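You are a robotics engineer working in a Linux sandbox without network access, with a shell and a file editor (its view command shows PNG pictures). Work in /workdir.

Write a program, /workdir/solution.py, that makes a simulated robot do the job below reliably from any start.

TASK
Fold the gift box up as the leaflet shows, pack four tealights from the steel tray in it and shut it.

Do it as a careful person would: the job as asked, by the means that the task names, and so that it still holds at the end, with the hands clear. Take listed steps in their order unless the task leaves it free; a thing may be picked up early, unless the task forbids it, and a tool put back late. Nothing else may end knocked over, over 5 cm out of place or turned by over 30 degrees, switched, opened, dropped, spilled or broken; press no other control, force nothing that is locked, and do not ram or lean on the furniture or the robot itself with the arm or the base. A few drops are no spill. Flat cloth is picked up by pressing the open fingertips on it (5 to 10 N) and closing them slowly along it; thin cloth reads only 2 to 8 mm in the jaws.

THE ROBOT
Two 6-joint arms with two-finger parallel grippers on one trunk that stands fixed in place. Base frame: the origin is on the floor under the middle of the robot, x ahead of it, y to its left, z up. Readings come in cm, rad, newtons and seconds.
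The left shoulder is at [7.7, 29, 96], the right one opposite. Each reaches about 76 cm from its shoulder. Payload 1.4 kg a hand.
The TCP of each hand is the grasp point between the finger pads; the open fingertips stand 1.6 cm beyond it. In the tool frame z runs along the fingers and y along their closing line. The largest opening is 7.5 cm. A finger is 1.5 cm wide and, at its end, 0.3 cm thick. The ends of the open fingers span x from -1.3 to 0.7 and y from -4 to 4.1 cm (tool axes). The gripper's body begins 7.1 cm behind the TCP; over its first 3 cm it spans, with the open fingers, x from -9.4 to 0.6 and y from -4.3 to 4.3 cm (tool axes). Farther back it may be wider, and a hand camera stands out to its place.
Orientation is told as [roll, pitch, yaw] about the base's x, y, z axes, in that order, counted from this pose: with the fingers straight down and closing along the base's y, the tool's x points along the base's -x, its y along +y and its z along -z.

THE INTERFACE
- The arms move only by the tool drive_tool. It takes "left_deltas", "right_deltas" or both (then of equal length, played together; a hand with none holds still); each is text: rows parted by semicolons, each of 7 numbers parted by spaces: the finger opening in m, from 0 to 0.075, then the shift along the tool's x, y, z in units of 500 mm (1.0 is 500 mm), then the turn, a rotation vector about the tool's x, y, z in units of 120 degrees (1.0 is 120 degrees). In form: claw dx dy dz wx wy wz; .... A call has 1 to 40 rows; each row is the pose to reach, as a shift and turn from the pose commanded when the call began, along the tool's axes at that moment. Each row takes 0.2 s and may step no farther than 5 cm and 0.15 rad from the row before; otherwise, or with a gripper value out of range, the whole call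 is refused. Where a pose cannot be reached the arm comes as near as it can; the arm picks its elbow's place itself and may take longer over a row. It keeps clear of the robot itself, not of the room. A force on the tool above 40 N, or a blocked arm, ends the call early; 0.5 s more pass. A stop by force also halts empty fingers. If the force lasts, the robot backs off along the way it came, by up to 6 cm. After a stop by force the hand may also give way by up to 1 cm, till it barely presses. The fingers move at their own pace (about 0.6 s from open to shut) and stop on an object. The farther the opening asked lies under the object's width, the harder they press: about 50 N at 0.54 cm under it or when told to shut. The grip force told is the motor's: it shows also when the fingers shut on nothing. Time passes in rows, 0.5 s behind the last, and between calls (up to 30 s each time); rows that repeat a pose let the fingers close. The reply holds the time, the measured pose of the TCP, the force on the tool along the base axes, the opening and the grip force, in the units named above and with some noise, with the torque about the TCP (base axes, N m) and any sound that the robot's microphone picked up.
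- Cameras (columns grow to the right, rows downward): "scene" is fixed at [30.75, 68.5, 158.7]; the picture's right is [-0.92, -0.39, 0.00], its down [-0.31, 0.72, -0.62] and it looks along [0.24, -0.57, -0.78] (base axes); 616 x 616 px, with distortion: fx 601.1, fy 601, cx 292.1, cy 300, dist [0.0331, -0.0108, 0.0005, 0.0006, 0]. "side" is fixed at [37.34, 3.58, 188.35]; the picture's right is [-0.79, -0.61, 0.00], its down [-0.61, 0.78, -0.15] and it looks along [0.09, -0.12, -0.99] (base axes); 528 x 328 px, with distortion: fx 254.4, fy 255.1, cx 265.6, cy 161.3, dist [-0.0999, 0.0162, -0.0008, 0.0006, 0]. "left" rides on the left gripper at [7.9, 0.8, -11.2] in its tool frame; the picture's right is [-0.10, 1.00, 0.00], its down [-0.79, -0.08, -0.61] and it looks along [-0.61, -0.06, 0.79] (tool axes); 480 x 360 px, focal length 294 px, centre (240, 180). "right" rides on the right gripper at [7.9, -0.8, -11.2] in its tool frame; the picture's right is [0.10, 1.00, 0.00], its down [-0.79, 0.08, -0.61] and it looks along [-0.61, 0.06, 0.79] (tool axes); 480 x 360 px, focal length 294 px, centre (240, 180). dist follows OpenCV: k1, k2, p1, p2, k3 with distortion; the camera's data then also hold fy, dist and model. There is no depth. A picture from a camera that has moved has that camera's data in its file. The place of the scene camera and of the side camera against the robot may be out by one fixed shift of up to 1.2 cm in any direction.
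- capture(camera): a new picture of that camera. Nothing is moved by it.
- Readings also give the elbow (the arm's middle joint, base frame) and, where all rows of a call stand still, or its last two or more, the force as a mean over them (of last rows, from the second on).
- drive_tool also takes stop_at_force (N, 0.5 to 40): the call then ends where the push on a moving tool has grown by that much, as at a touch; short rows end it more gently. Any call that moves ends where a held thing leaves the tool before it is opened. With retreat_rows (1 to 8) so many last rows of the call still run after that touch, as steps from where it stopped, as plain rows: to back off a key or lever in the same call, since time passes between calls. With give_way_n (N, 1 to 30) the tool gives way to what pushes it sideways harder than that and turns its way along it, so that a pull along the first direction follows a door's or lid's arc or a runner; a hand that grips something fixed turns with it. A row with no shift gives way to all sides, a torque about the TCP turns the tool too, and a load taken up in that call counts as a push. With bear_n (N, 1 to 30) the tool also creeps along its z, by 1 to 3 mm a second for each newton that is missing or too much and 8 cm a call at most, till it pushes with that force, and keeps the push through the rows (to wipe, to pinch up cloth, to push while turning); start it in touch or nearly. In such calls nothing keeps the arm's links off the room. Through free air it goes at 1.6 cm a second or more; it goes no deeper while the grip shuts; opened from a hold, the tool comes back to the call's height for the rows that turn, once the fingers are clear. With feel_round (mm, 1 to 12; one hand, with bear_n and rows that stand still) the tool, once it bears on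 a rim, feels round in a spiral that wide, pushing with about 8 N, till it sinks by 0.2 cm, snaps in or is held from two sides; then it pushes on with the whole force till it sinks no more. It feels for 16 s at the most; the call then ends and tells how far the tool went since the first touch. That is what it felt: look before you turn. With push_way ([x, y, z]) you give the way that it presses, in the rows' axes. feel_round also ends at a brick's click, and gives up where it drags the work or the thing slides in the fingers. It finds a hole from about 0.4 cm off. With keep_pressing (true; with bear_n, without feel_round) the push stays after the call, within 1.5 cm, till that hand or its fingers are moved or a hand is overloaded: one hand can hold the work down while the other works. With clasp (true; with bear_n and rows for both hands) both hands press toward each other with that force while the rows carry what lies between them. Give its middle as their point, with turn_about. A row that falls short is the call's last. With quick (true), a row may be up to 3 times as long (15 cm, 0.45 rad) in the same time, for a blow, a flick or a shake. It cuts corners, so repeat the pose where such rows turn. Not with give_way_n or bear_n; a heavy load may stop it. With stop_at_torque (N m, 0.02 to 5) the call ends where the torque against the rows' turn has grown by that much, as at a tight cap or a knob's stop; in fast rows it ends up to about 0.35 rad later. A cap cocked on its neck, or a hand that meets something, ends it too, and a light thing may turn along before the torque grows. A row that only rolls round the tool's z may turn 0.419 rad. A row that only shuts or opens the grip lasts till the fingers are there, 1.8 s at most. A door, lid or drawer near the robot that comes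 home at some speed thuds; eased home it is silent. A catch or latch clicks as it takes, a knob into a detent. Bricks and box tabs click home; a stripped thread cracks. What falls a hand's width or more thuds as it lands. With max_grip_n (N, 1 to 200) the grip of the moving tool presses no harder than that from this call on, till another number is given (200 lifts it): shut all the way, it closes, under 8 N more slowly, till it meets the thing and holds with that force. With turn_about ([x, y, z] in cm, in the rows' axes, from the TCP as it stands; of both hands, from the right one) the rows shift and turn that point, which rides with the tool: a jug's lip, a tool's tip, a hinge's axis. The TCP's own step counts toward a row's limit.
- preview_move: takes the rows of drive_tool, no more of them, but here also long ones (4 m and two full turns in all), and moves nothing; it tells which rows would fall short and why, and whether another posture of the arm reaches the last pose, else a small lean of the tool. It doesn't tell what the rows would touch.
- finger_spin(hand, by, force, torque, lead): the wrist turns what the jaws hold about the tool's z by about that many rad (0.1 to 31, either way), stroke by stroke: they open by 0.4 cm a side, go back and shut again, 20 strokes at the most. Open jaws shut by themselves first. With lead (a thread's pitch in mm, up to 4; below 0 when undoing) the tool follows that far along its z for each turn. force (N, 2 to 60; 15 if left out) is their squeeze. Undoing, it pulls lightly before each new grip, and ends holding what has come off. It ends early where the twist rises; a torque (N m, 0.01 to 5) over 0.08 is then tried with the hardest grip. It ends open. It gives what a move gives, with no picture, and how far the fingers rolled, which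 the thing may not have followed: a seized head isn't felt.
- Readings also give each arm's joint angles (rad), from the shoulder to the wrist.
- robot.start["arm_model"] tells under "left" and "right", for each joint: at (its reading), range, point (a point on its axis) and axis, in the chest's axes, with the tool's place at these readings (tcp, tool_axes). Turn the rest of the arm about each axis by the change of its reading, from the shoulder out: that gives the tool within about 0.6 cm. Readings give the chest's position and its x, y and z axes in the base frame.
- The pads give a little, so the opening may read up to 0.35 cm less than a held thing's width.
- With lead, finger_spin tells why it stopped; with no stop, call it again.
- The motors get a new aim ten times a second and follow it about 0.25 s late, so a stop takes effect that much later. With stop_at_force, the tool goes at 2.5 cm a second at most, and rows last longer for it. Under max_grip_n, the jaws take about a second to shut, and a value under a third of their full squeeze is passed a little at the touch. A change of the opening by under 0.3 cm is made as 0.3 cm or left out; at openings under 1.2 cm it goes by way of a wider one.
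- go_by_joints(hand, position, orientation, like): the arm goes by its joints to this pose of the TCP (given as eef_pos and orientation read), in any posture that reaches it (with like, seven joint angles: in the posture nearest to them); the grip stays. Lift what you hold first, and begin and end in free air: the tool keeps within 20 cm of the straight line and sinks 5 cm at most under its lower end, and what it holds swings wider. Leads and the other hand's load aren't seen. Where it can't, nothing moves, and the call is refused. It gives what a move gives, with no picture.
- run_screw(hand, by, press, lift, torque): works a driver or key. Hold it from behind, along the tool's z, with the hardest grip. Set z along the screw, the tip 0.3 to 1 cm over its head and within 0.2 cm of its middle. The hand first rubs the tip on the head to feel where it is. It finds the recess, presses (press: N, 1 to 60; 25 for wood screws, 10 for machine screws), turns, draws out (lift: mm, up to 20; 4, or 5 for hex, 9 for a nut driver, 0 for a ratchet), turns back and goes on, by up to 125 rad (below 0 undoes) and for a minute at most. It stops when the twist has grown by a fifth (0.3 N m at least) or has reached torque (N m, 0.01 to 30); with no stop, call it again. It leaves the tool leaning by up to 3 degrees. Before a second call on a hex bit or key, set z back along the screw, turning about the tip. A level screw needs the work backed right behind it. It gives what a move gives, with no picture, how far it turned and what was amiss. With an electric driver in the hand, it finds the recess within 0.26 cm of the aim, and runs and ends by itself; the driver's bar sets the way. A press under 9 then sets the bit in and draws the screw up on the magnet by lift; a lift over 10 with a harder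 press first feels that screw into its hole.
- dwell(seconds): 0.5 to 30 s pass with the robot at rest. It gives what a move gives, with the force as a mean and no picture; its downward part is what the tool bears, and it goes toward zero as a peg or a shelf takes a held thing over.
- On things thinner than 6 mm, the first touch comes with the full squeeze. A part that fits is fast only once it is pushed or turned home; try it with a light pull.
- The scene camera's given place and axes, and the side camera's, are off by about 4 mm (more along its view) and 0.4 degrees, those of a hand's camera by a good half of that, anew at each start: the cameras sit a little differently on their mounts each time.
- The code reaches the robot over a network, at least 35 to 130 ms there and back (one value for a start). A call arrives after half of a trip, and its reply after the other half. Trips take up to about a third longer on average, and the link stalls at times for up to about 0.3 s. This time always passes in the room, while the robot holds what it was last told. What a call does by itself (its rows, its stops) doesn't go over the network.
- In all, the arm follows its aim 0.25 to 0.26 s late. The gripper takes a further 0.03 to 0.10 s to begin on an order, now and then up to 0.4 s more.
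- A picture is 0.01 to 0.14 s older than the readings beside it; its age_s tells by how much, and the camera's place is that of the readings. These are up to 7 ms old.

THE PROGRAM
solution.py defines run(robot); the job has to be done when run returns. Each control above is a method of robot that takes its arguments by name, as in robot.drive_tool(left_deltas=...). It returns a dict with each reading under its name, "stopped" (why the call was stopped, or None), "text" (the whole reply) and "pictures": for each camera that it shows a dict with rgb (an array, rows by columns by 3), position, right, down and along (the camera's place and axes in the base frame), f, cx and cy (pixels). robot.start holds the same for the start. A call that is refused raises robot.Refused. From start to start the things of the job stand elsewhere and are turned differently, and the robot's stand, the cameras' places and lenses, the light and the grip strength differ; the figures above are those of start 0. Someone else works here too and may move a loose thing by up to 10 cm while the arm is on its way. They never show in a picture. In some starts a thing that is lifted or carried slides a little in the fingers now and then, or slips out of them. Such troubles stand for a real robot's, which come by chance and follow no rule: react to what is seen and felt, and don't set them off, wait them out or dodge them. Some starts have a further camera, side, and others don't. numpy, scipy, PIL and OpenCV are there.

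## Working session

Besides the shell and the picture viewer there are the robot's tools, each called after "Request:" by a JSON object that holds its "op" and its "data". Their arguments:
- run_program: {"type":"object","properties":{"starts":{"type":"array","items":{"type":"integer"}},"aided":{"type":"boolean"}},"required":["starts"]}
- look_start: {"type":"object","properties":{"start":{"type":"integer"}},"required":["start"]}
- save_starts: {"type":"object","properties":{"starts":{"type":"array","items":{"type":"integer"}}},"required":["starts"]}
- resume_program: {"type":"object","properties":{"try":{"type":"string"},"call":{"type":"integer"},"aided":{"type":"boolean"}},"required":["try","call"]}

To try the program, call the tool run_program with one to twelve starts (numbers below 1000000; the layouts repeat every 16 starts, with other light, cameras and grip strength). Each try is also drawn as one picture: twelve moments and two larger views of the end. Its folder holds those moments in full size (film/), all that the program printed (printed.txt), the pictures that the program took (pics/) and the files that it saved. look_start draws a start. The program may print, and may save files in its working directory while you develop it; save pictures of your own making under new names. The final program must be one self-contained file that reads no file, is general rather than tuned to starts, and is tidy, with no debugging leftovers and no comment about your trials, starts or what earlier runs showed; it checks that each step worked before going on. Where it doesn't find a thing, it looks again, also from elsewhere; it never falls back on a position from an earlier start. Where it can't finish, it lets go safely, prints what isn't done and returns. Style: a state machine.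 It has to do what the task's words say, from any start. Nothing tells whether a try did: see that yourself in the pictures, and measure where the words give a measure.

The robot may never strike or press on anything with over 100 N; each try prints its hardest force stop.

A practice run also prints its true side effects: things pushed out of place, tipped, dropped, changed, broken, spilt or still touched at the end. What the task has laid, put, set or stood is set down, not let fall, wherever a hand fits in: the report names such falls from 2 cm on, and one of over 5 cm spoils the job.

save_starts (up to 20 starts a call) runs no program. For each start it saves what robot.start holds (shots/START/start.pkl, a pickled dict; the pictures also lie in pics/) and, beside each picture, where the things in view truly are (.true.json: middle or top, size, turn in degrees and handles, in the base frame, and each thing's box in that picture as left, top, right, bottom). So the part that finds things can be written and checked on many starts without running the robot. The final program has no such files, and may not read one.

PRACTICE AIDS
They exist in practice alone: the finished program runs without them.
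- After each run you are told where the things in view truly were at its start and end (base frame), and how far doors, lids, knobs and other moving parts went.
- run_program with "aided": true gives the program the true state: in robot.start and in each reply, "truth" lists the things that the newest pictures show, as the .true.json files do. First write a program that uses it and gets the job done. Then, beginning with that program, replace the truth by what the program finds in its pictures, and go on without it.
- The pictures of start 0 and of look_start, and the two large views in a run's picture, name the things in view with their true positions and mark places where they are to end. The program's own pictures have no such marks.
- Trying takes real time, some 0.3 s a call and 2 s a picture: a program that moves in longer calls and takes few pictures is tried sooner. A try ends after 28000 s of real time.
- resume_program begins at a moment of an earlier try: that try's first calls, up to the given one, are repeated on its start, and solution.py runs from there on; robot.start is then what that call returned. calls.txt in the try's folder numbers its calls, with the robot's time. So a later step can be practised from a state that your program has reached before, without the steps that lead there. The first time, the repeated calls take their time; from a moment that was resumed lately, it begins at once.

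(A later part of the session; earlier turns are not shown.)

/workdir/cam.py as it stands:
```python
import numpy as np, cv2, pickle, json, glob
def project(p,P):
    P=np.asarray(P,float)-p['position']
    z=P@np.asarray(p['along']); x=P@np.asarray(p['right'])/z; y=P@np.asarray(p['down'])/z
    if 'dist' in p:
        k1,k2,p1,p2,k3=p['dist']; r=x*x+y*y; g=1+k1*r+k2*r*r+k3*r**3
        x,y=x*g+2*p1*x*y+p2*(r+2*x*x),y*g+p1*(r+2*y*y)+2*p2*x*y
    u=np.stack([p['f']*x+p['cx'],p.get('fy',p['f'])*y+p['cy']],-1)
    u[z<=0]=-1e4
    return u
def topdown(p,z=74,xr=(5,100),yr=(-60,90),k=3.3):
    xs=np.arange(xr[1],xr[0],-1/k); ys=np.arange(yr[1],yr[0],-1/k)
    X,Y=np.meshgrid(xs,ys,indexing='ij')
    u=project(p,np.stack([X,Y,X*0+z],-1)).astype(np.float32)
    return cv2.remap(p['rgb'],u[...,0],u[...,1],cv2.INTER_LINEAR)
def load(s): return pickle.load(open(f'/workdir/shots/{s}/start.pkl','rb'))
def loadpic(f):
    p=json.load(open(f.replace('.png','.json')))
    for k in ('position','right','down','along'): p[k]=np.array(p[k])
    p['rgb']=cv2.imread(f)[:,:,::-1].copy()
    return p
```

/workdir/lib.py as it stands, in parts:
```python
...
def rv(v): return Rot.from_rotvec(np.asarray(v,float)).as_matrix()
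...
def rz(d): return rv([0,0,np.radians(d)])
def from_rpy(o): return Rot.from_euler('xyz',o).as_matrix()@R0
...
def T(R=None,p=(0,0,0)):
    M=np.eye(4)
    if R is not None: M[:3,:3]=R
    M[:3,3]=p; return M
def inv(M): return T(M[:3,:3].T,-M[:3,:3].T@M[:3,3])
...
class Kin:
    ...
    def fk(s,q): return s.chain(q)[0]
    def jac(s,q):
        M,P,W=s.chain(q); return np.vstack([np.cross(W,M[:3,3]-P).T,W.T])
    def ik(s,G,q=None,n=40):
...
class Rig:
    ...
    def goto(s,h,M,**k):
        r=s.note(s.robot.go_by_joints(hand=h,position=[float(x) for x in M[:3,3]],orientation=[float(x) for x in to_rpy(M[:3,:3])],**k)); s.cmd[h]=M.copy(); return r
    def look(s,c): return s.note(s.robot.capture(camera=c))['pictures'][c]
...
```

Request:
{"op": "run_program", "data": {"starts": [4,10], "aided": true}}

```text
start 4: the program ran to its end; ended at 224 s after 174 calls; force stops 0; side effects: none; picture: runs/006_start4/film.png
truly, at the start (base frame, cm): gift box middle [36.0, 14.0, 74.1], turned -172.0 degrees; tealight middle [29.7, -34.6, 75.4], turned 81.0 degrees; gift box inside top [36.0, 13.8, 74.3], turned -172.0 degrees; tealight middle [41.8, -36.0, 75.4], turned 61.0 degrees; tealight middle [35.9, -29.2, 75.4], turned 101.0 degrees; tealight middle [35.6, -41.4, 75.4], turned 41.0 degrees; steel tray middle [35.7, -35.3, 74.6], turned -139.0 degrees; gift box right lid wing middle [29.5, -9.1, 74.1], turned to 0.0 degrees (shut 90.0, open 0.0); gift box right back ear middle [27.1, 1.6, 74.1], turned to 0.0 degrees (shut 90.0, open 0.0); gift box lid middle [39.0, -7.5, 74.1], turned to 0.0 degrees (shut 90.0, open 0.0); gift box back wall middle [37.5, 3.0, 74.1], turned to -0.0 degrees (shut 90.0, open 0.0); gift box right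 side middle [25.5, 12.5, 74.1], turned to 0.0 degrees (shut 90.0, open 0.0); gift box lid flap middle [40.4, -17.5, 74.1], turned to 0.0 degrees (shut 90.0, open 0.0); gift box left lid wing middle [48.5, -6.5, 74.1], turned to 0.0 degrees (shut 90.0, open 0.0); gift box left back ear middle [47.9, 4.5, 74.1], turned to 0.0 degrees (shut 90.0, open 0.0); gift box right front ear middle [24.0, 23.6, 74.1], turned to -0.0 degrees (shut 90.0, open 0.0)
truly, at the end (base frame, cm): gift box middle [36.0, 14.0, 74.1], turned -172.0 degrees; tealight middle [29.7, -34.6, 75.4], turned 81.0 degrees; gift box inside top [36.0, 13.8, 74.3], turned -172.0 degrees; tealight middle [41.8, -36.0, 75.4], turned 61.0 degrees; tealight middle [35.9, -29.2, 75.4], turned 101.0 degrees; tealight middle [35.6, -41.4, 75.4], turned 41.0 degrees; gift box back wall middle [37.5, 3.0, 74.1], turned to -0.0 degrees (shut 90.0, open 0.0); gift box left side middle [46.4, 15.4, 74.1], turned to 0.0 degrees (shut 90.0, open 0.0); gift box right side middle [25.5, 12.5, 74.1], turned to 0.0 degrees (shut 90.0, open 0.0); gift box left back ear middle [47.9, 4.5, 74.1], turned to 0.0 degrees (shut 90.0, open 0.0); gift box right back ear middle [27.1, 1.6, 74.1], turned to 0.0 degrees (shut 90.0, open 0.0); gift box front wall middle [34.4, 24.9, 74.1], turned to -0.0 degrees (shut 90.0, open 0.0); gift box wall top middle [34.1, 27.6, 74.1], turned to -0.0 degrees (shut 90.0, open 0.0); gift box left front ear middle [44.9, 26.6, 74.1], turned to -0.0 degrees (shut 90.0, open 0.0); gift box right front ear middle [24.0, 23.6, 74.1], turned to -0.0 degrees (shut 90.0, open 0.0); gift box lid middle [39.0, -7.5, 74.1], turned to 0.0 degrees (shut 90.0, open 0.0)
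truly, parts that move: gift box right lid wing turns from 90 (shut) to 0 (open) degrees: 0 at the start, 0 to 0 on the way, 0 at the end; gift box right back ear turns from 90 (shut) to 0 (open) degrees: 0 at the start, 0 to 0 on the way, 0 at the end; gift box lid turns from 90 (shut) to 0 (open) degrees: 0 at the start, 0 to 0 on the way, 0 at the end; gift box back wall turns from 90 (shut) to 0 (open) degrees: -0 at the start, -0 to -0 on the way, -0 at the end; gift box right side turns from 90 (shut) to 0 (open) degrees: 0 at the start, 0 to 0 on the way, 0 at the end; gift box lid flap turns from 90 (shut) to 0 (open) degrees: 0 at the start, 0 to 0 on the way, 0 at the end; gift box left lid wing turns from 90 (shut) to 0 (open) degrees: 0 at the start, 0 to 0 on the way, 0 at the end; gift box left back ear turns from 90 (shut) to 0 (open) degrees: 0 at the start, 0 to 0 on the way, 0 at the end

start 10: the program ran to its end; ended at 213 s after 174 calls; force stops 0; side effects: none; picture: runs/006_start10/film.png
truly, at the start (base frame, cm): gift box middle [42.3, 22.8, 74.1], turned -168.0 degrees; tealight middle [46.5, -35.2, 75.4], turned 78.0 degrees; gift box inside top [42.3, 22.6, 74.3], turned -168.0 degrees; tealight middle [37.7, -33.4, 75.4], turned 118.0 degrees; tealight middle [48.2, -27.2, 75.4], turned 98.0 degrees; tealight middle [39.4, -25.4, 75.4], turned 138.0 degrees; gift box right back ear middle [34.3, 9.8, 74.1], turned to 0.0 degrees (shut 90.0, open 0.0); gift box right side middle [32.0, 20.6, 74.1], turned to -0.0 degrees (shut 90.0, open 0.0); gift box right lid wing middle [37.6, -0.7, 74.1], turned to 0.0 degrees (shut 90.0, open 0.0); gift box back wall middle [44.7, 12.0, 74.1], turned to -0.0 degrees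 (shut 90.0, open 0.0); gift box lid middle [46.9, 1.7, 74.1], turned to 0.0 degrees (shut 90.0, open 0.0); gift box right front ear middle [29.6, 31.6, 74.1], turned to -0.0 degrees (shut 90.0, open 0.0); gift box left back ear middle [55.0, 14.3, 74.1], turned to 0.0 degrees (shut 90.0, open 0.0); gift box lid flap middle [49.0, -8.2, 74.1], turned to 0.0 degrees (shut 90.0, open 0.0); gift box left lid wing middle [56.3, 3.4, 74.1], turned to 0.0 degrees (shut 90.0, open 0.0); gift box front wall middle [40.0, 33.6, 74.1], turned to -0.0 degrees (shut 90.0, open 0.0)
truly, at the end (base frame, cm): gift box middle [42.3, 22.8, 74.1], turned -168.0 degrees; tealight middle [46.5, -35.2, 75.4], turned 78.0 degrees; gift box inside top [42.3, 22.6, 74.3], turned -168.0 degrees; tealight middle [37.7, -33.4, 75.4], turned 118.0 degrees; tealight middle [48.2, -27.2, 75.4], turned 98.0 degrees; tealight middle [39.4, -25.4, 75.4], turned 138.0 degrees; gift box right lid wing middle [37.6, -0.7, 74.1], turned to 0.0 degrees (shut 90.0, open 0.0); gift box right back ear middle [34.3, 9.8, 74.1], turned to 0.0 degrees (shut 90.0, open 0.0); gift box lid middle [46.9, 1.7, 74.1], turned to 0.0 degrees (shut 90.0, open 0.0); gift box lid flap middle [49.0, -8.2, 74.1], turned to 0.0 degrees (shut 90.0, open 0.0); gift box back wall middle [44.7, 12.0, 74.1], turned to -0.0 degrees (shut 90.0, open 0.0); gift box left lid wing middle [56.3, 3.4, 74.1], turned to 0.0 degrees (shut 90.0, open 0.0); gift box right side middle [32.0, 20.6, 74.1], turned to -0.0 degrees (shut 90.0, open 0.0); gift box left back ear middle [55.0, 14.3, 74.1], turned to 0.0 degrees (shut 90.0, open 0.0); steel tray middle [42.9, -30.3, 74.6], turned -102.0 degrees; gift box inner wall middle [38.8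, 38.9, 74.1], turned to 0.0 degrees (shut 90.0, open 0.0)
truly, parts that move: gift box right back ear turns from 90 (shut) to 0 (open) degrees: 0 at the start, 0 to 0 on the way, 0 at the end; gift box right side turns from 90 (shut) to 0 (open) degrees: -0 at the start, -0 to -0 on the way, -0 at the end; gift box right lid wing turns from 90 (shut) to 0 (open) degrees: 0 at the start, 0 to 0 on the way, 0 at the end; gift box back wall turns from 90 (shut) to 0 (open) degrees: -0 at the start, -0 to -0 on the way, -0 at the end; gift box lid turns from 90 (shut) to 0 (open) degrees: 0 at the start, 0 to 0 on the way, 0 at the end; gift box right front ear turns from 90 (shut) to 0 (open) degrees: -0 at the start, -0 to -0 on the way, -0 at the end; gift box left back ear turns from 90 (shut) to 0 (open) degrees: 0 at the start, 0 to 0 on the way, 0 at the end; gift box lid flap turns from 90 (shut) to 0 (open) degrees: 0 at the start, 0 to 0 on the way, 0 at the end
```

```bash
cd /workdir; ls -l --time-style=full-iso runs/006_start*/solution.py runs/006_start*/log.pkl; cat > an1.py <<'E'
from lib import *
import pickle,sys
np.set_printoptions(linewidth=200,suppress=True,precision=3)
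for run in ('006_start4','006_start10'):
  d=pickle.load(open(f'runs/{run}/log.pkl','rb'))
  for h in ('left','right'):
    k=Kin(d['arm'][h]); prev=None; E=[];V=[];E0=[];TQ=[];Q=[]
    for e in d['log']:
        if e['h']!=h: continue
        q=np.array(e['r'][h+'_joint angles'])[J]; qc,_=k.ik(e['cmd'],q)
        M=k.fk(q); Jm=k.jac(q)
        tau=Jm.T@np.r_[np.array(e['r'][h+'_force'])/100,e['r'][h+'_moment']]
        if e['kind']=='move': v=qc-prev; e0=q-qc
        if e['kind']=='dwell': E.append(q-qc); V.append(v); E0.append(e0); TQ.append(tau); Q.append(q)
        if run=='006_start4' and h=='left' and len(E)<6: print(e['kind'],'dcmd',qc-prev if prev is not None else '','err',q-qc,'tau',np.round(tau,2),'fkerr',np.round(M[:3,3]-e['r'][h+'_eef_pos'],2))
        prev=qc
    E,V,E0,TQ=map(np.array,(E,V,E0,TQ))
    print(run,h)
    for j in range(6):
        m=np.abs(V[:,j])>0.06; A=np.c_[np.sign(V[m,j]),np.ones(m.sum())]
        o=''
        for X in (E0,E):
            c=np.linalg.lstsq(A,X[m,j],rcond=None)[0]; o+=' band %.4f bias %.4f res %.4f |'%(c[0],c[1],np.std(X[m,j]-A@c))
        print('  j',j+1,o,'kp',np.polyfit(E[:,j],TQ[:,j],1))
E
python3 an1.py
```

```text
-rw-r--r-- 1 agent agent 23077614 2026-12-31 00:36:00.936225913 +0000 runs/006_start10/log.pkl
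-rw-r--r-- 1 agent agent     1316 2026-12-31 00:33:04.713046824 +0000 runs/006_start10/solution.py
-rw-r--r-- 1 agent agent 23078423 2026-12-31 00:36:12.056226382 +0000 runs/006_start4/log.pkl
-rw-r--r-- 1 agent agent     1316 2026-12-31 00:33:03.940199032 +0000 runs/006_start4/solution.py
goto dcmd  err [-0.006  0.044 -0.014  0.054 -0.002  0.072] tau [-0.27 -0.4  -1.76 -1.32  0.09  0.02] fkerr [ 0.01 -0.01  0.01]
move dcmd [ 0.173  0.21  -0.31  -0.035  0.121 -0.178] err [-0.007 -0.023  0.017  0.022 -0.029  0.023] tau [-0.05  0.8   1.78  1.4  -0.08  0.09] fkerr [-0.02 -0.02 -0.  ]
dwell dcmd [-0. -0.  0. -0. -0. -0.] err [-0.007 -0.023  0.015  0.02  -0.02   0.011] tau [-0.23  0.08  1.04  1.06  0.   -0.  ] fkerr [-0.01  0.01 -0.  ]
small dcmd [ 0.012 -0.065  0.11  -0.07   0.     0.001] err [-0.008  0.036 -0.016  0.041 -0.016  0.01 ] tau [-0.17 -0.11 -1.38 -1.27 -0.   -0.01] fkerr [ 0.01 -0.    0.03]
small dcmd [ 0.013 -0.06   0.102 -0.066  0.001  0.001] err [-0.01   0.04  -0.019  0.043 -0.019  0.009] tau [-0.28 -0.67 -1.63 -1.13  0.14 -0.08] fkerr [0.01 0.02 0.02]
small dcmd [ 0.013 -0.057  0.095 -0.063  0.001  0.001] err [-0.004  0.034 -0.013  0.038 -0.018  0.008] tau [ 0.11 -0.48 -1.78 -1.37 -0.04 -0.03] fkerr [-0.05  0.01 -0.  ]
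move dcmd [ 0.3   -0.149  0.274 -0.097  0.438 -0.895] err [-0.005  0.026 -0.008  0.033 -0.029  0.037] tau [ 0.82 -0.1  -1.13 -0.74 -0.32 -0.13] fkerr [-0.02  0.03  0.02]
dwell dcmd [-0. -0.  0. -0. -0. -0.] err [-0.005  0.026 -0.008  0.023 -0.018  0.015] tau [ 0.62 -0.03 -0.89 -0.61 -0.25 -0.09] fkerr [-0.    0.04  0.03]
move dcmd [-0.539 -0.054  0.021  0.223 -0.154  1.015] err [ 0.003  0.03  -0.014 -0.02   0.027 -0.026] tau [ 0.48 -0.35 -1.42 -1.03 -0.02  0.01] fkerr [-0.01  0.03  0.03]
dwell dcmd [-0. -0.  0. -0. -0. -0.] err [ 0.003  0.03  -0.014 -0.018  0.017 -0.016] tau [ 0.7  -0.22 -1.3  -1.02 -0.18  0.04] fkerr [-0.06  0.    0.03]
move dcmd [-0.395 -0.144  0.145 -0.097 -0.755  1.05 ] err [ 0.007  0.028 -0.019  0.042  0.034 -0.035] tau [-0.37 -0.22 -1.66 -1.16  0.09  0.19] fkerr [0.02 0.03 0.05]
dwell dcmd [ 0. -0.  0. -0.  0.  0.] err [ 0.007  0.027 -0.014  0.024  0.02  -0.013] tau [-0.17 -0.27 -1.17 -0.71 -0.02  0.12] fkerr [ 0.01 -0.01  0.01]
move dcmd [ 0.698  0.19  -0.19  -0.224  0.541 -0.666] err [-0.003 -0.025  0.026  0.027 -0.031  0.029] tau [-0.49  0.57  1.78  1.3   0.16 -0.11] fkerr [-0.03 -0.02  0.02]
dwell dcmd [-0. -0.  0. -0. -0. -0.] err [-0.003 -0.025  0.023  0.026 -0.017  0.016] tau [-0.31  0.51  1.7   1.23  0.05 -0.08] fkerr [-0.    0.03  0.03]
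small dcmd [-0.015 -0.072  0.079 -0.048 -0.008 -0.048] err [ 0.005  0.036 -0.014  0.035 -0.011  0.021] tau [ 0.18 -0.07 -1.42 -1.12 -0.13  0.11] fkerr [ 0.01 -0.01  0.03]
small dcmd [-0.018 -0.072  0.075 -0.044 -0.012 -0.05 ] err [ 0.009  0.023 -0.012  0.03  -0.     0.02 ] tau [ 0.67 -0.27 -1.22 -0.84 -0.34  0.15] fkerr [ 0.01 -0.01 -0.  ]
small dcmd [-0.021 -0.071  0.07  -0.041 -0.015 -0.052] err [ 0.009  0.031 -0.016  0.03   0.011  0.019] tau [ 0.27 -0.42 -1.51 -0.95 -0.15  0.13] fkerr [ 0.   -0.03  0.  ]
move dcmd [-0.379  0.262 -0.283  0.437 -0.127  0.995] err [ 0.007 -0.018  0.017 -0.028  0.026 -0.029] tau [ 0.39  0.81  2.11  1.32 -0.01 -0.24] fkerr [ 0.02 -0.03  0.05]
006_start4 left
  j 1  band -0.0060 bias 0.0009 res 0.0026 | band -0.0056 bias 0.0011 res 0.0028 | kp [-1.525 -0.02 ]
  j 2  band -0.0261 bias 0.0025 res 0.0051 | band -0.0257 bias 0.0023 res 0.0050 | kp [-14.333   0.077]
  j 3  band -0.0184 bias 0.0047 res 0.0044 | band -0.0164 bias 0.0050 res 0.0046 | kp [75.584 -0.296]
  j 4  band -0.0377 bias 0.0000 res 0.0217 | band -0.0213 bias 0.0018 res 0.0117 | kp [-22.375  -0.032]
  j 5  band -0.0310 bias 0.0011 res 0.0061 | band -0.0190 bias -0.0002 res 0.0020 | kp [0.948 0.009]
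  j 6  band -0.0350 bias 0.0004 res 0.0089 | band -0.0133 bias 0.0009 res 0.0023 | kp [ 1.387 -0.082]
006_start4 right
  j 1  band -0.0071 bias 0.0009 res 0.0022 | band -0.0066 bias 0.0011 res 0.0020 | kp [22.203  0.127]
  j 2  band -0.0221 bias -0.0002 res 0.0121 | band -0.0212 bias -0.0001 res 0.0115 | kp [-12.592   0.062]
  j 3  band -0.0127 bias 0.0014 res 0.0115 | band -0.0115 bias 0.0007 res 0.0109 | kp [80.372 -0.078]
  j 4  band -0.0294 bias 0.0038 res 0.0201 | band -0.0167 bias 0.0025 res 0.0113 | kp [-34.989  -0.042]
  j 5  band -0.0311 bias -0.0006 res 0.0167 | band -0.0187 bias 0.0013 res 0.0096 | kp [ 2.185 -0.069]
  j 6  band -0.0355 bias -0.0002 res 0.0079 | band -0.0150 bias 0.0009 res 0.0020 | kp [ 2.219 -0.023]
006_start10 left
  j 1  band -0.0053 bias -0.0003 res 0.0047 | band -0.0048 bias -0.0005 res 0.0045 | kp [34.87   0.052]
  j 2  band -0.0236 bias 0.0013 res 0.0048 | band -0.0224 bias 0.0012 res 0.0042 | kp [-8.786  0.046]
  j 3  band -0.0116 bias 0.0013 res 0.0145 | band -0.0099 bias 0.0011 res 0.0130 | kp [66.814 -0.146]
  j 4  band -0.0344 bias -0.0064 res 0.0210 | band -0.0182 bias -0.0011 res 0.0096 | kp [-34.282  -0.045]
  j 5  band -0.0282 bias 0.0007 res 0.0076 | band -0.0176 bias 0.0007 res 0.0024 | kp [ 1.828 -0.016]
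  j 6  band -0.0400 bias 0.0003 res 0.0097 | band -0.0154 bias -0.0006 res 0.0021 | kp [ 2.616 -0.029]
006_start10 right
  j 1  band -0.0066 bias 0.0005 res 0.0031 | band -0.0061 bias 0.0005 res 0.0032 | kp [14.271 -0.159]
  j 2  band -0.0280 bias 0.0036 res 0.0046 | band -0.0269 bias 0.0035 res 0.0041 | kp [-10.048   0.04 ]
  j 3  band -0.0135 bias -0.0030 res 0.0143 | band -0.0124 bias -0.0023 res 0.0132 | kp [70.125 -0.192]
  j 4  band -0.0251 bias 0.0094 res 0.0263 | band -0.0129 bias 0.0072 res 0.0121 | kp [-45.505   0.02 ]
  j 5  band -0.0293 bias -0.0009 res 0.0088 | band -0.0176 bias 0.0011 res 0.0025 | kp [2.479 0.058]
  j 6  band -0.0350 bias -0.0010 res 0.0099 | band -0.0157 bias 0.0009 res 0.0028 | kp [1.323 0.009]
```

```bash
cd /workdir; cat > vis.py <<'E'
import numpy as np, cv2
from lib import T, inv, rv, rz, logm
from cam import project
THICK=0.26
def mirror(o): return [(-x,y) for x,y in o][::-1]
def sym(o): return o+mirror(o)
PANELS={}
def panel(n,parent,pivot,axis,o): PANELS[n]=(parent,np.array([*pivot,THICK/2]),np.array([*axis,0.]),np.array(o,float))
panel('base',None,(0,0),(1,0),sym([(8.15,-8.65),(8.15,8.65)]))
panel('front',"base",(0,-8.65),(-1,0),sym([(8.2,-13.42),(8.2,-8.65)]))
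panel('top',"front",(0,-13.42),(-1,0),sym([(7.9,-14.1),(8.1,-13.42)]))
panel('inner',"top",(0,-14.1),(-1,0),sym([(7.55,-18.78),(7.85,-14.1)]))
panel('back',"base",(0,8.65),(1,0),sym([(8.15,8.65),(8.15,13.42)]))
panel('lid',"back",(0,13.42),(1,0),sym([(7.65,13.42),(7.65,29.72)]))
panel('flap',"lid",(0,29.72),(1,0),sym([(7.1,29.72),(6.0,33.55)]))
for s,t in ((1,'+'),(-1,'-')):
    m=(lambda o:o) if s>0 else mirror
    panel('side'+t,'base',(8.15*s,0),(0,-s),m([(8.15,-8.32),(12.9,-8.32),(12.9,8.32),(8.15,8.32)]))
    panel('fear'+t,'side'+t,(0,-8.32),(-1,0),m([(8.4,-14.3),(11.65,-14.3),(12.7,-12.3),(12.7,-8.32),(8.4,-8.32)]))
    panel('bear'+t,'side'+t,(0,8.32),(1,0),m([(8.45,8.32),(12.72,8.32),(12.72,11.9),(11.66,13.78),(8.45,13.78)]))
    panel('wing'+t,'lid',(7.65*s,0),(0,-s),m([(7.65,13.9),(8.95,14.5),(10.0,15.6),(10.85,16.8),(11.66,18.3),(11.66,27.4),(7.65,28.8)]))
TRUE={'front wall':'front','wall top':'top','inner wall':'inner','back wall':'back','lid':'lid','lid flap':'flap','right side':'side+','left side':'side-','right front ear':'fear+','left front ear':'fear-','right back ear':'bear+','left back ear':'bear-','right lid wing':'wing+','left lid wing':'wing-'}
def frames(B,ang):
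    F={}
    for n,(par,c,a,o) in PANELS.items():
        if par is None: F[n]=B; continue
        R=cv2.Rodrigues(a*np.radians(ang.get(n,0.)))[0]; F[n]=F[par]@T(R,c-R@c)
    return F
def _samples():
    S={}
    for n,(par,c,a,o) in PANELS.items():
        P=[];D=[]
        for p,q in zip(o,np.roll(o,-1,0)):
            L=np.linalg.norm(q-p); k=max(1,int(L/0.55))
            for i in range(k): P.append([*(p+(q-p)*(i+.5)/k),0]); D.append([*((q-p)/L),0])
        S[n]=(np.array(P),np.array(D))
    return S
SAMPLES=_samples()
NAMES=list(PANELS)
def rays(p,u):
    x=(u[...,0]-p['cx'])/p['f']; y=(u[...,1]-p['cy'])/p.get('fy',p['f'])
    if 'dist' in p:
        k1,k2,p1,p2,k3=p['dist']; x0,y0=x,y
        for _ in range(6):
            r=x*x+y*y; g=1+k1*r+k2*r*r+k3*r**3
            x,y=(x0-2*p1*x*y-p2*(r+2*x*x))/g,(y0-p1*(r+2*y*y)-2*p2*x*y)/g
    return x[...,None]*p['right']+y[...,None]*p['down']+p['along']
def cast(F,o,d):
    best=np.full(len(d),1e9); who=np.full(len(d),-1)
    for i,n in enumerate(NAMES):
        I=inv(F[n]); oo=I[:3,:3]@o+I[:3,3]; dd=d@I[:3,:3].T; out=PANELS[n][3]
        e=np.roll(out,-1,0)-out; N=np.c_[e[:,1],-e[:,0],0*e[:,0]]; c=(N[:,:2]*out).sum(1)
        N=np.vstack([N,[0,0,1],[0,0,-1]]); c=np.r_[c,THICK,0]
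        den=dd@N.T; den[np.abs(den)<1e-9]=1e-9; t=(c-N@oo)/den
        a=np.where(den<0,t,0).max(1); b=np.where(den>0,t,1e9).min(1)
        m=(a<b)&(a<best); best[m]=a[m]; who[m]=i
    return who,best
def moved(p,E):
    q=dict(p); q['position']=E[:3,:3]@p['position']+E[:3,3]
    for k in('right','down','along'): q[k]=E[:3,:3]@p[k]
    return q
def edges(p,F):
    P=[];D=[];Z=[];I=[]
    for i,n in enumerate(NAMES):
        a,d=SAMPLES[n]; R=F[n][:3,:3]
        P.append(a@R.T+F[n][:3,3]); D.append(d@R.T); Z.append(np.tile(R[:,2],(len(a),1))); I+= [i]*len(a)
    P,D,Z,I=np.vstack(P),np.vstack(D),np.vstack(Z),np.array(I)
    V=P-p['position']; O=np.cross(D,Z)
    up=(V*Z).sum(1)<0; facing=(V*O).sum(1)<0
    P=P+Z*THICK*(up!=facing)[:,None]
    u=project(p,P); H,W=p['rgb'].shape[:2]
    m=(u[:,0]>4)&(u[:,0]<W-5)&(u[:,1]>4)&(u[:,1]<H-5)&(V@p['along']>0.45*np.linalg.norm(V,axis=1))
    P,D,Z,I,u,up=P[m],D[m],Z[m],I[m],u[m],up[m]
    if not len(P): return P,u,u,I,I
    t=project(p,P+0.05*D)-u; t/=np.linalg.norm(t,axis=1)[:,None]+1e-9
    n=np.c_[-t[:,1],t[:,0]]*np.where(up,1,-1)[:,None]
    wi,di=cast(F,p['position'],rays(p,u-1.0*n)); wo,do=cast(F,p['position'],rays(p,u+2.5*n)); wo2,_=cast(F,p['position'],rays(p,u+5*n))
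    kind=np.where(wi!=I,0,np.where((wo<0)&(wo2<0),1,np.where((wo>=0)&(do>di+1.0),2,0)))
    m=kind>0
    return P[m],u[m],n[m],I[m],kind[m]
def prepare(p):
    if 'feat' not in p:
        im=np.log(cv2.GaussianBlur(p['rgb'].astype(np.float32),(0,0),0.7)+8)
        p['feat']=np.dstack([im[...,0]-im[...,2],im[...,0]-im[...,1],im.mean(-1)]).astype(np.float32)
    return p['feat']
def search(p,u,n,kind,reach,tone):
    s=np.arange(-reach-3,reach+3.01,0.5); g=(u[:,None]+s[None,:,None]*n[:,None]).astype(np.float32)
    t=np.c_[-n[:,1],n[:,0]][:,None].astype(np.float32); f=prepare(p)
    v=sum(cv2.remap(f,g[...,0]+k*t[...,0],g[...,1]+k*t[...,1],cv2.INTER_LINEAR,borderMode=cv2.BORDER_REPLICATE) for k in(-1.5,0,1.5))/3
    a=(v[:,:-12]+v[:,2:-10])/2; b=(v[:,12:]+v[:,10:-2])/2; s=s[6:-6]
    card=lambda w:(w[...,0]>tone[0]-0.15)&(w[...,0]<tone[0]+0.35)&(np.abs(w[...,1]-tone[1]-0.02)<0.11)&(w[...,2]>tone[2]-1.3)
    blue=v[...,2]-0.8*v[...,0]; step=blue[:,8:-4]-blue[:,4:-8]
    sil=np.where(card(a)&(a[...,0]-b[...,0]>0.1)&(b[...,2]>tone[2]-0.7),step,0)
    inn=np.where(card(a)&card(b),np.abs(v[:,8:-4,2]-v[:,4:-8,2]),0)
    sc=np.where(kind[:,None]==1,sil,inn)
    k=np.argmax(sc*(1-0.4*(s/reach)**2),1); r=np.arange(len(u)); k1=np.clip(k,1,len(s)-2)
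    y0,y1,y2=sc[r,k1-1],sc[r,k1],sc[r,k1+1]
    off=s[k1]+0.5*np.clip(0.5*(y2-y0)/np.maximum(2*y1-y0-y2,1e-6),-.5,.5)
    return off,(k==k1)&(y1>np.where(kind==1,0.1,0.07))
def card_tone(p):
    f=prepare(p).reshape(-1,3)[::7]; m=(f[:,0]>0.25)&(f[:,0]<0.85)&(f[:,1]>0.08)&(f[:,1]<0.33)&(f[:,2]>4.3)
    if m.sum()<30: return np.array([0.48,0.18,5.0])
    t=np.array([np.percentile(f[m,0],70),np.median(f[m,1]),np.percentile(f[m,2],60)])
    for _ in range(3): t=np.median(f[m&(np.abs(f[:,0]-t[0])<0.09)],0)
    return t
def draw(p,F,k=1):
    im=cv2.resize(p['rgb'][:,:,::-1],None,fx=k,fy=k,interpolation=cv2.INTER_CUBIC).copy()
    P,u,n,I,kind=edges(p,F)
    for a,c in zip(u,kind): cv2.circle(im,tuple(((a+.5)*k*8).astype(int)-4),10,(0,0,255) if c==1 else (255,0,0),-1,cv2.LINE_AA,3)
    return im
def fit_cam(p,B,ang,pivot,sig=(0.8,0.06),reaches=(30,20,12,8,5,3,3)):
    x=np.zeros(6); F=frames(B,ang); tone=card_tone(p); prepare(p); L=np.diag(np.r_[[sig[0]]*3,[sig[1]]*3]**-2.)
    for reach in reaches:
        R=rv(x[3:]); E=T(R,pivot+x[:3]-R@pivot); q=moved(p,E)
        P,u,n,I,kind=edges(q,F)
        if len(P)<5: return None
        off,ok=search(q,u,n,kind,reach,tone)
        G=np.stack([((project(q,P+0.01*e)-u)*n).sum(1)/0.01 for e in np.eye(3)],1)
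        Jm=-np.c_[G,np.cross(P-pivot-x[:3],G)][ok]; r=off[ok]; d=np.zeros(6); sd=max(1.5,reach/2)
        for c in (1,.6,.4,.3):
            w=1/(1+((r-Jm@d)/(reach*c))**2)**2/sd**2
            H=Jm.T@(Jm*w[:,None])+L; d=np.linalg.solve(H,Jm.T@(w*r)-L@x)
        x+=d
    e=r-Jm@d; R=rv(x[3:])
    return x,np.sqrt(np.diag(np.linalg.inv(H))),(np.abs(e)<1).sum(),len(P),np.median(np.abs(e)),moved(p,T(R,pivot+x[:3]-R@pivot))
def true_box(tr):
    b=tr['gift box']; yaw=b['yaw']; c=np.array(b['centre'][:2]); A=[];Bv=[]
    for n,t in tr.items():
        if 'pivot' in t:
            pv=PANELS[TRUE[n[9:]]]
            loc={'front':(0,-8.65),'top':(0,-13.42),'inner':(0,-14.1),'back':(0,8.65),'lid':(0,13.42),'flap':(0,29.72)}.get(TRUE[n[9:]])
            if loc: A.append(loc); Bv.append(t['pivot'][:2])
    A=np.array(A+[(0,0)]); Bv=np.array(Bv+[c]); a=A-A.mean(0); bb=Bv-Bv.mean(0)
    if len(A)>1: yaw=np.degrees(np.arctan2((a[:,0]*bb[:,1]-a[:,1]*bb[:,0]).sum(),(a*bb).sum()))
    R=rz(yaw); return T(R,[*(Bv.mean(0)-R[:2,:2]@A.mean(0)),74.0])
E
cat > an2.py <<'E'
from lib import *; from vis import *
import pickle,sys,time
np.set_printoptions(linewidth=200,suppress=True,precision=2)
out=[];ims=[]
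for run in ('006_start4','006_start10'):
  d=pickle.load(open(f'runs/{run}/log.pkl','rb')); B=true_box(d['truth']); t0=time.time()
  for e in d['log']:
    if e['pic'] is None: continue
    h=e['h']; M=T(from_rpy(e['r'][h+'_orientation']),e['r'][h+'_eef_pos'])
    f=fit_cam(e['pic'],B,{},M[:3,3])
    if f is None: continue
    x,sd,n,N,med,q=f; qq=np.array(e['r'][h+'_joint angles'])[J]
    if n>50 and n>0.5*N:
        print(run[4:],h[0],qq,'dp',x[:3],'dr',np.degrees(x[3:]),'tool',np.degrees(M[:3,:3].T@x[3:]),'sd %.2f'%sd[:3].max(),n,N,'%.2f'%med); out.append((run,h,qq,x,sd,M,e['cmd']))
    if len(ims)<12: ims.append(draw(q,frames(B,{})))
  print(time.time()-t0)
pickle.dump(out,open('v/cal.pkl','wb'))
cv2.imwrite('v/a.png',np.vstack([np.hstack(ims[i*4:i*4+4]) for i in range(3)]))
E
python3 an2.py
```

```text
start4 l [ 0.7   0.71  1.27  1.04  1.67 -0.15] dp [ 0.02 -0.19 -0.32] dr [-0.72 -2.   -1.92] tool [-0.83 -2.07  1.79] sd 0.15 97 119 0.13
start4 l [ 1.04  0.43  1.83  0.75  2.11 -1.04] dp [-0.18 -0.47 -0.02] dr [-0.04 -1.12 -1.6 ] tool [-1.57 -0.08  1.16] sd 0.21 106 154 0.12
start4 l [0.12 0.23 1.99 0.87 1.24 1.  ] dp [-0.56 -0.02 -0.3 ] dr [ 0.37 -3.92 -2.24] tool [ 2.05 -2.19  3.4 ] sd 0.23 98 139 0.23
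start4 l [0.81 0.37 1.84 0.65 1.75 0.36] dp [-0.23 -0.27 -0.11] dr [-0.31 -2.35 -1.6 ] tool [-0.16 -2.36  1.6 ] sd 0.09 129 146 0.14
start4 l [0.39 0.42 1.77 0.92 1.62 1.18] dp [-0.34 -0.07 -0.06] dr [-0.57 -2.86 -2.64] tool [ 2.6  -1.58  2.5 ] sd 0.36 78 100 0.14
start4 l [0.44 0.82 1.2  1.14 1.18 0.8 ] dp [-0.43 -0.07 -0.09] dr [ 0.11 -3.33 -1.24] tool [ 0.57 -2.67  2.27] sd 0.41 85 102 0.10
start4 l [ 0.26  0.54  1.6   1.08  1.15 -1.44] dp [ 0.1  -0.3  -0.23] dr [-0.12 -2.94 -2.02] tool [-1.9   0.54  2.97] sd 0.12 146 195 0.12
start4 l [0.46 0.8  1.18 1.21 1.53 1.1 ] dp [-0.15 -0.11 -0.12] dr [-1.   -2.49 -2.01] tool [ 2.18 -1.44  2.1 ] sd 0.31 86 95 0.09
start4 l [0.5  0.03 2.24 0.29 1.75 1.09] dp [-0.1  -0.33  0.29] dr [ 0.7  -1.82 -1.12] tool [ 1.09 -1.28  1.49] sd 0.56 61 61 0.06
start4 l [0.79 0.24 1.93 0.92 2.09 1.68] dp [-0.41 -0.39 -0.07] dr [-0.37 -1.79 -1.85] tool [ 2.35 -0.63  0.91] sd 0.27 112 121 0.12
start4 l [0.09 0.79 1.36 1.29 1.22 0.88] dp [-0.32 -0.16 -0.43] dr [-0.08 -3.75 -2.02] tool [ 1.68 -2.49  3.03] sd 0.16 70 105 0.17
start4 l [ 0.43  0.62  1.36  1.4   1.22 -1.36] dp [ 0.19 -0.33 -0.5 ] dr [-0.93 -2.79 -1.72] tool [-2.3   0.25  2.5 ] sd 0.13 129 164 0.13
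start4 l [ 0.29  0.54  1.68  0.88  1.17 -0.52] dp [-0.07 -0.11 -0.27] dr [-0.13 -3.02 -1.98] tool [-1.53 -1.34  2.98] sd 0.12 130 177 0.12
start4 l [ 0.29  0.35  1.81  0.87  1.49 -0.8 ] dp [ 0.19  0.05 -0.09] dr [-0.32 -2.09 -1.67] tool [-1.48 -1.26  1.86] sd 0.32 118 182 0.12
start4 l [0.79 0.52 1.7  1.07 1.95 0.28] dp [-0.01 -0.33 -0.32] dr [-1.1  -1.63 -1.74] tool [ 0.08 -2.49  0.83] sd 0.09 94 157 0.09
start4 l [0.48 0.56 1.63 1.12 1.38 0.47] dp [-0.02 -0.17 -0.4 ] dr [-1.   -2.81 -2.16] tool [ 0.42 -2.59  2.58] sd 0.16 110 149 0.13
start4 l [0.04 0.52 1.68 1.   1.09 0.99] dp [-0.29 -0.13 -0.2 ] dr [ 0.31 -2.78 -1.99] tool [ 0.99 -1.3   3.02] sd 0.40 73 104 0.09
start4 l [0.7  0.55 1.51 1.31 1.78 0.97] dp [-0.12 -0.4  -0.41] dr [-1.25 -1.96 -1.81] tool [ 1.75 -2.07  1.17] sd 0.09 109 146 0.17
start4 l [ 0.36 -0.14  2.44  0.44  1.51  0.47] dp [-0.22 -0.2   0.13] dr [ 0.6  -2.96 -1.67] tool [ 0.36 -2.53  2.32] sd 0.31 109 123 0.12
start4 l [0.39 0.71 1.2  1.29 1.41 1.06] dp [-0.09 -0.19 -0.36] dr [-0.21 -3.11 -1.76] tool [ 1.76 -2.27  2.13] sd 0.31 94 107 0.10
start4 l [ 0.31  0.61  1.55  1.31  1.2  -0.13] dp [-0.02 -0.12 -0.7 ] dr [-0.88 -3.19 -1.96] tool [-1.08 -2.31  2.88] sd 0.24 126 181 0.10
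start4 r [ 0.74  0.78  1.18  1.18  1.   -0.64] dp [-0.93  1.39 -0.28] dr [ 4.61 -3.56  0.66] tool [ 1.87 -4.18 -3.66] sd 0.26 104 120 0.22
start4 r [ 0.84  0.33  2.05  0.45  1.85 -1.47] dp [-1.17  1.5   0.15] dr [ 4.03 -2.67  0.77] tool [ 4.63 -1.4   0.8 ] sd 0.11 136 215 0.17
start4 r [0.89 0.55 1.55 0.82 1.88 1.2 ] dp [-0.22  1.83  0.08] dr [ 4.04 -3.15  0.62] tool [-4.81 -1.57  0.99] sd 0.27 99 104 0.17
start4 r [ 0.79  0.54  1.5   0.99  1.96 -0.66] dp [-0.86  1.72 -0.58] dr [ 4.32 -2.62  0.61] tool [ 1.95 -4.49  1.4 ] sd 0.20 107 191 0.14
start4 r [0.86 0.33 1.93 0.43 2.01 0.07] dp [-0.32  1.68  0.05] dr [ 4.58 -3.01  1.76] tool [-1.75 -5.36  1.14] sd 0.54 96 99 0.07
start4 r [0.79 0.46 1.54 0.76 1.42 0.07] dp [-0.55  1.77  0.25] dr [ 4.75 -3.57  1.46] tool [-1.66 -5.56 -1.93] sd 0.29 113 133 0.16
start4 r [0.59 0.42 1.74 0.76 1.26 0.26] dp [-0.25  1.54  0.14] dr [ 3.78 -4.72  1.16] tool [-2.17 -5.03 -2.81] sd 0.26 130 146 0.13
start4 r [ 0.94  0.56  1.59  0.91  1.87 -0.76] dp [-0.94  1.76 -0.46] dr [ 4.63 -1.37  0.41] tool [ 1.82 -4.35  1.09] sd 0.18 122 198 0.09
start4 r [ 0.9   0.35  2.06  0.26  1.59 -1.34] dp [-1.27  1.67  0.7 ] dr [ 3.94 -2.6   1.32] tool [ 4.37 -2.04 -0.87] sd 0.15 110 159 0.11
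start4 r [0.63 0.57 1.55 0.99 1.79 1.35] dp [-0.14  1.34 -0.11] dr [ 3.78 -4.51  0.8 ] tool [-5.85 -0.91  0.48] sd 0.19 93 103 0.15
start4 r [ 0.85  0.61  1.52  1.02  1.57 -1.33] dp [-0.96  1.73 -0.39] dr [ 4.31 -2.71  0.38] tool [ 4.7  -1.96 -0.4 ] sd 0.14 82 143 0.18
start4 r [ 1.03  0.27  2.09  0.41  1.79 -0.73] dp [-1.14  1.8   0.39] dr [ 4.41 -1.34  1.22] tool [ 1.91 -4.36  0.27] sd 0.21 117 173 0.13
start4 r [ 0.76  0.71  1.25  1.36  1.48 -1.02] dp [-0.91  1.86 -0.82] dr [ 4.67 -3.4   0.44] tool [ 4.3  -3.72 -1.13] sd 0.15 119 189 0.08
start4 r [ 1.06  0.67  1.5   0.72  1.77 -1.  ] dp [-1.35  1.67 -0.22] dr [ 4.51 -1.39  1.03] tool [ 3.26 -3.56  0.17] sd 0.24 96 142 0.17
start4 r [ 0.62  0.64  1.45  1.13  0.96 -1.08] dp [-0.71  1.4  -0.13] dr [ 4.23 -4.26  0.65] tool [ 3.51 -2.89 -3.97] sd 0.18 123 197 0.15
start4 r [0.83 0.31 2.01 0.37 1.58 0.48] dp [-0.08  1.38  0.38] dr [ 4.88 -3.48  2.17] tool [-4.18 -4.55 -1.56] sd 0.47 114 126 0.20
start4 r [1.03 0.61 1.51 0.71 1.95 0.68] dp [-0.4   1.18 -0.08] dr [ 5.59 -1.95  2.51] tool [-5.32 -3.6   0.27] sd 0.44 96 105 0.10
start4 r [ 0.6   0.47  1.55  1.26  1.3  -1.67] dp [-0.52  1.57  0.11] dr [ 3.59 -4.34  0.92] tool [ 5.15  0.13 -2.46] sd 0.27 126 136 0.14
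start4 r [0.53 0.5  1.6  0.85 1.58 0.68] dp [-0.29  1.31  0.14] dr [ 4.19 -5.04  1.51] tool [-5.08 -4.23 -1.2 ] sd 0.37 95 97 0.10
start4 r [0.68 0.68 1.18 1.18 1.55 0.36] dp [-0.35  1.63 -0.46] dr [ 4.24 -4.64  0.47] tool [-2.6  -5.71 -0.56] sd 0.24 109 115 0.12
start4 r [ 0.98  0.75  1.2   0.76  1.78 -0.43] dp [-0.78  1.6  -0.03] dr [ 4.8  -1.54  1.6 ] tool [ 0.29 -5.27  0.18] sd 0.37 81 89 0.14
2.5439207553863525
start10 l [0.67 0.76 1.28 1.34 1.96 0.49] dp [-0.39 -0.33 -0.31] dr [-1.53 -1.19 -1.  ] tool [ 1.2  -1.8   0.28] sd 0.10 117 177 0.10
start10 l [ 0.73  0.25  1.86  0.72  1.72 -0.39] dp [-0.24 -0.06  0.11] dr [-0.7  -1.81 -1.42] tool [-0.99 -1.78  1.28] sd 0.14 115 132 0.19
start10 l [0.41 0.15 1.96 0.98 2.02 1.37] dp [-0.36 -0.68  0.06] dr [-0.91 -1.03 -1.46] tool [1.86 0.13 0.73] sd 0.39 92 111 0.15
start10 l [0.43 0.42 1.62 0.96 1.89 0.27] dp [-0.37 -0.12  0.13] dr [-0.61 -1.53 -1.23] tool [ 0.61 -1.86  0.65] sd 0.17 111 118 0.14
start10 l [0.48 0.65 1.36 1.35 1.35 1.07] dp [-0.02 -0.19  0.11] dr [-1.71 -2.24 -1.23] tool [ 2.22 -0.96  1.89] sd 0.09 137 247 0.17
start10 l [ 0.24  0.63  1.61  1.18  1.3  -0.2 ] dp [-0.02 -0.01 -0.09] dr [-1.32 -2.71 -1.29] tool [-0.25 -2.45  2.16] sd 0.28 90 176 0.14
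start10 l [0.65 0.41 1.75 1.   1.62 1.26] dp [-0.38 -0.4   0.1 ] dr [-1.32 -1.43 -1.51] tool [ 1.97 -0.45  1.41] sd 0.08 165 243 0.16
start10 l [0.48 0.43 1.76 0.8  2.08 0.14] dp [-0.62 -0.36  0.01] dr [-0.7  -1.44 -1.58] tool [ 0.5  -2.11  0.59] sd 0.15 104 108 0.08
start10 l [ 0.61  0.02  2.2   0.67  1.99 -0.37] dp [-0.33 -0.19  0.18] dr [-0.67 -1.5  -1.37] tool [-0.7  -1.92  0.64] sd 0.17 112 187 0.11
start10 l [ 0.63  0.29  1.95  0.53  1.41 -1.23] dp [-0.18 -0.11  0.28] dr [-1.17 -2.14 -1.62] tool [-1.91 -0.99  1.98] sd 0.26 88 98 0.17
start10 l [ 0.86  0.06  2.28  0.21  1.5  -0.9 ] dp [-0.14  0.18  0.28] dr [-1.3  -1.99 -1.98] tool [-1.33 -1.76  2.17] sd 0.57 52 52 0.15
start10 l [0.12 0.3  1.98 0.54 1.25 0.33] dp [-0.33  0.02  0.32] dr [-0.2  -2.89 -1.91] tool [ 1.14 -1.89  2.67] sd 0.19 115 121 0.07
start10 l [ 0.26 -0.08  2.39  0.45  1.43  0.24] dp [-0.37 -0.01  0.34] dr [-0.39 -2.57 -1.43] tool [ 0.81 -2.24  1.77] sd 0.13 158 194 0.09
start10 l [0.61 0.59 1.52 1.23 2.06 0.97] dp [-0.32 -0.45 -0.16] dr [-1.42 -0.83 -0.97] tool [ 1.78 -0.63  0.25] sd 0.13 109 131 0.12
start10 l [ 0.69  0.48  1.73  1.09  2.07 -0.03] dp [-0.39 -0.24 -0.17] dr [-1.17 -0.98 -0.9 ] tool [ 0.08 -1.77  0.1 ] sd 0.12 112 175 0.11
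start10 l [0.73 0.31 1.98 0.56 1.68 1.03] dp [-0.48 -0.12  0.14] dr [-0.37 -1.77 -1.54] tool [ 1.27 -1.26  1.55] sd 0.12 143 178 0.11
start10 l [ 0.36 -0.04  2.41  0.49  1.69  0.93] dp [-0.48 -0.44  0.38] dr [-0.59 -1.83 -1.98] tool [ 1.99 -0.9   1.69] sd 0.09 131 193 0.25
start10 l [0.32 0.55 1.71 1.29 1.83 1.39] dp [-0.12 -0.71 -0.11] dr [-1.89 -1.67 -1.19] tool [2.6  0.23 0.99] sd 0.29 67 119 0.14
start10 l [ 0.46 -0.06  2.33  0.31  1.53 -1.04] dp [-0.24 -0.06  0.64] dr [-0.32 -2.31 -1.82] tool [-1.66 -1.39  2.01] sd 0.13 120 139 0.17
start10 l [0.16 0.08 2.17 0.72 1.43 0.6 ] dp [-0.29 -0.14  0.37] dr [-0.42 -2.6  -1.87] tool [ 1.59 -1.75  2.2 ] sd 0.08 156 211 0.17
start10 l [0.39 0.06 2.25 0.42 1.79 0.16] dp [-0.47 -0.14  0.31] dr [-0.4  -1.82 -1.47] tool [ 0.62 -2.04  1.05] sd 0.11 131 141 0.06
start10 r [0.55 0.72 1.42 0.82 1.13 0.37] dp [-0.02 -0.17 -0.71] dr [-1.15 -1.8   3.83] tool [ 1.46  0.4  -4.12] sd 0.06 193 250 0.19
start10 r [0.64 0.72 1.25 1.01 1.07 0.81] dp [ 0.1  -0.27 -0.71] dr [-0.8  -2.11  3.49] tool [ 1.46 -0.45 -3.86] sd 0.07 164 255 0.17
start10 r [0.85 0.61 1.62 0.42 1.52 0.04] dp [ 0.36 -0.47 -0.72] dr [-2.76 -1.72  3.53] tool [ 1.15  1.13 -4.52] sd 0.13 148 270 0.16
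start10 r [ 0.74  0.07  2.4   0.19  1.48 -1.25] dp [ 0.19  0.15 -0.16] dr [-2.67 -1.56  3.77] tool [-0.74  1.23 -4.66] sd 0.16 160 297 0.17
start10 r [ 1.16  0.38  1.83  0.83  2.12 -1.03] dp [ 0.51  0.22 -0.27] dr [-3.59  0.01  3.58] tool [-0.19  1.4  -4.87] sd 0.21 108 169 0.18
start10 r [0.77 1.02 0.8  1.39 1.31 0.14] dp [ 0.34 -0.17 -0.58] dr [-0.59 -1.12  4.32] tool [ 1.56  0.5  -4.19] sd 0.12 113 218 0.15
start10 r [0.89 0.31 1.99 0.38 1.68 0.63] dp [ 0.19 -0.5  -0.68] dr [-3.22 -1.46  3.53] tool [ 1.65  0.15 -4.71] sd 0.07 196 304 0.17
start10 r [ 0.97  0.6   1.64  1.06  1.88 -0.59] dp [0.63 0.24 0.09] dr [-2.05  0.95  3.51] tool [ 0.17  1.4  -3.92] sd 0.48 54 90 0.14
start10 r [0.85 0.46 1.76 0.52 1.84 0.21] dp [ 0.28 -0.42 -0.36] dr [-3.31 -0.76  3.53] tool [ 1.28  0.52 -4.7 ] sd 0.06 150 210 0.11
start10 r [0.56 0.47 1.6  0.79 1.43 1.  ] dp [-0.21 -0.   -0.34] dr [-2.36 -0.71  3.86] tool [ 1.74 -0.32 -4.23] sd 0.27 105 125 0.10
start10 r [0.84 0.46 1.67 0.76 1.7  1.33] dp [-0.16 -0.32 -0.71] dr [-2.87 -0.61  3.98] tool [ 1.45 -0.99 -4.62] sd 0.14 114 149 0.12
start10 r [0.87 0.92 0.95 0.97 1.81 0.12] dp [ 0.45 -0.31 -0.44] dr [-2.99 -0.38  3.57] tool [ 1.18  0.87 -4.44] sd 0.16 101 122 0.13
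start10 r [0.84 0.69 1.27 0.86 1.92 1.07] dp [-0.1  -0.13 -0.64] dr [-3.79  0.31  3.68] tool [ 1.7 -0.2 -5. ] sd 0.35 105 108 0.13
start10 r [0.54 0.43 1.77 0.75 1.38 1.05] dp [-0.27 -0.14 -0.55] dr [-1.87 -1.01  3.97] tool [ 1.45 -0.68 -4.2 ] sd 0.11 95 133 0.15
start10 r [0.71 0.39 1.76 0.46 1.58 0.58] dp [ 0.03 -0.34 -0.56] dr [-3.14 -0.98  3.22] tool [ 1.54  0.54 -4.31] sd 0.25 130 132 0.09
start10 r [0.78 0.78 1.17 1.26 1.6  0.26] dp [ 0.58 -0.21 -0.3 ] dr [-1.27 -0.26  3.83] tool [ 1.44  0.23 -3.77] sd 0.10 145 222 0.19
2.3205699920654297
```

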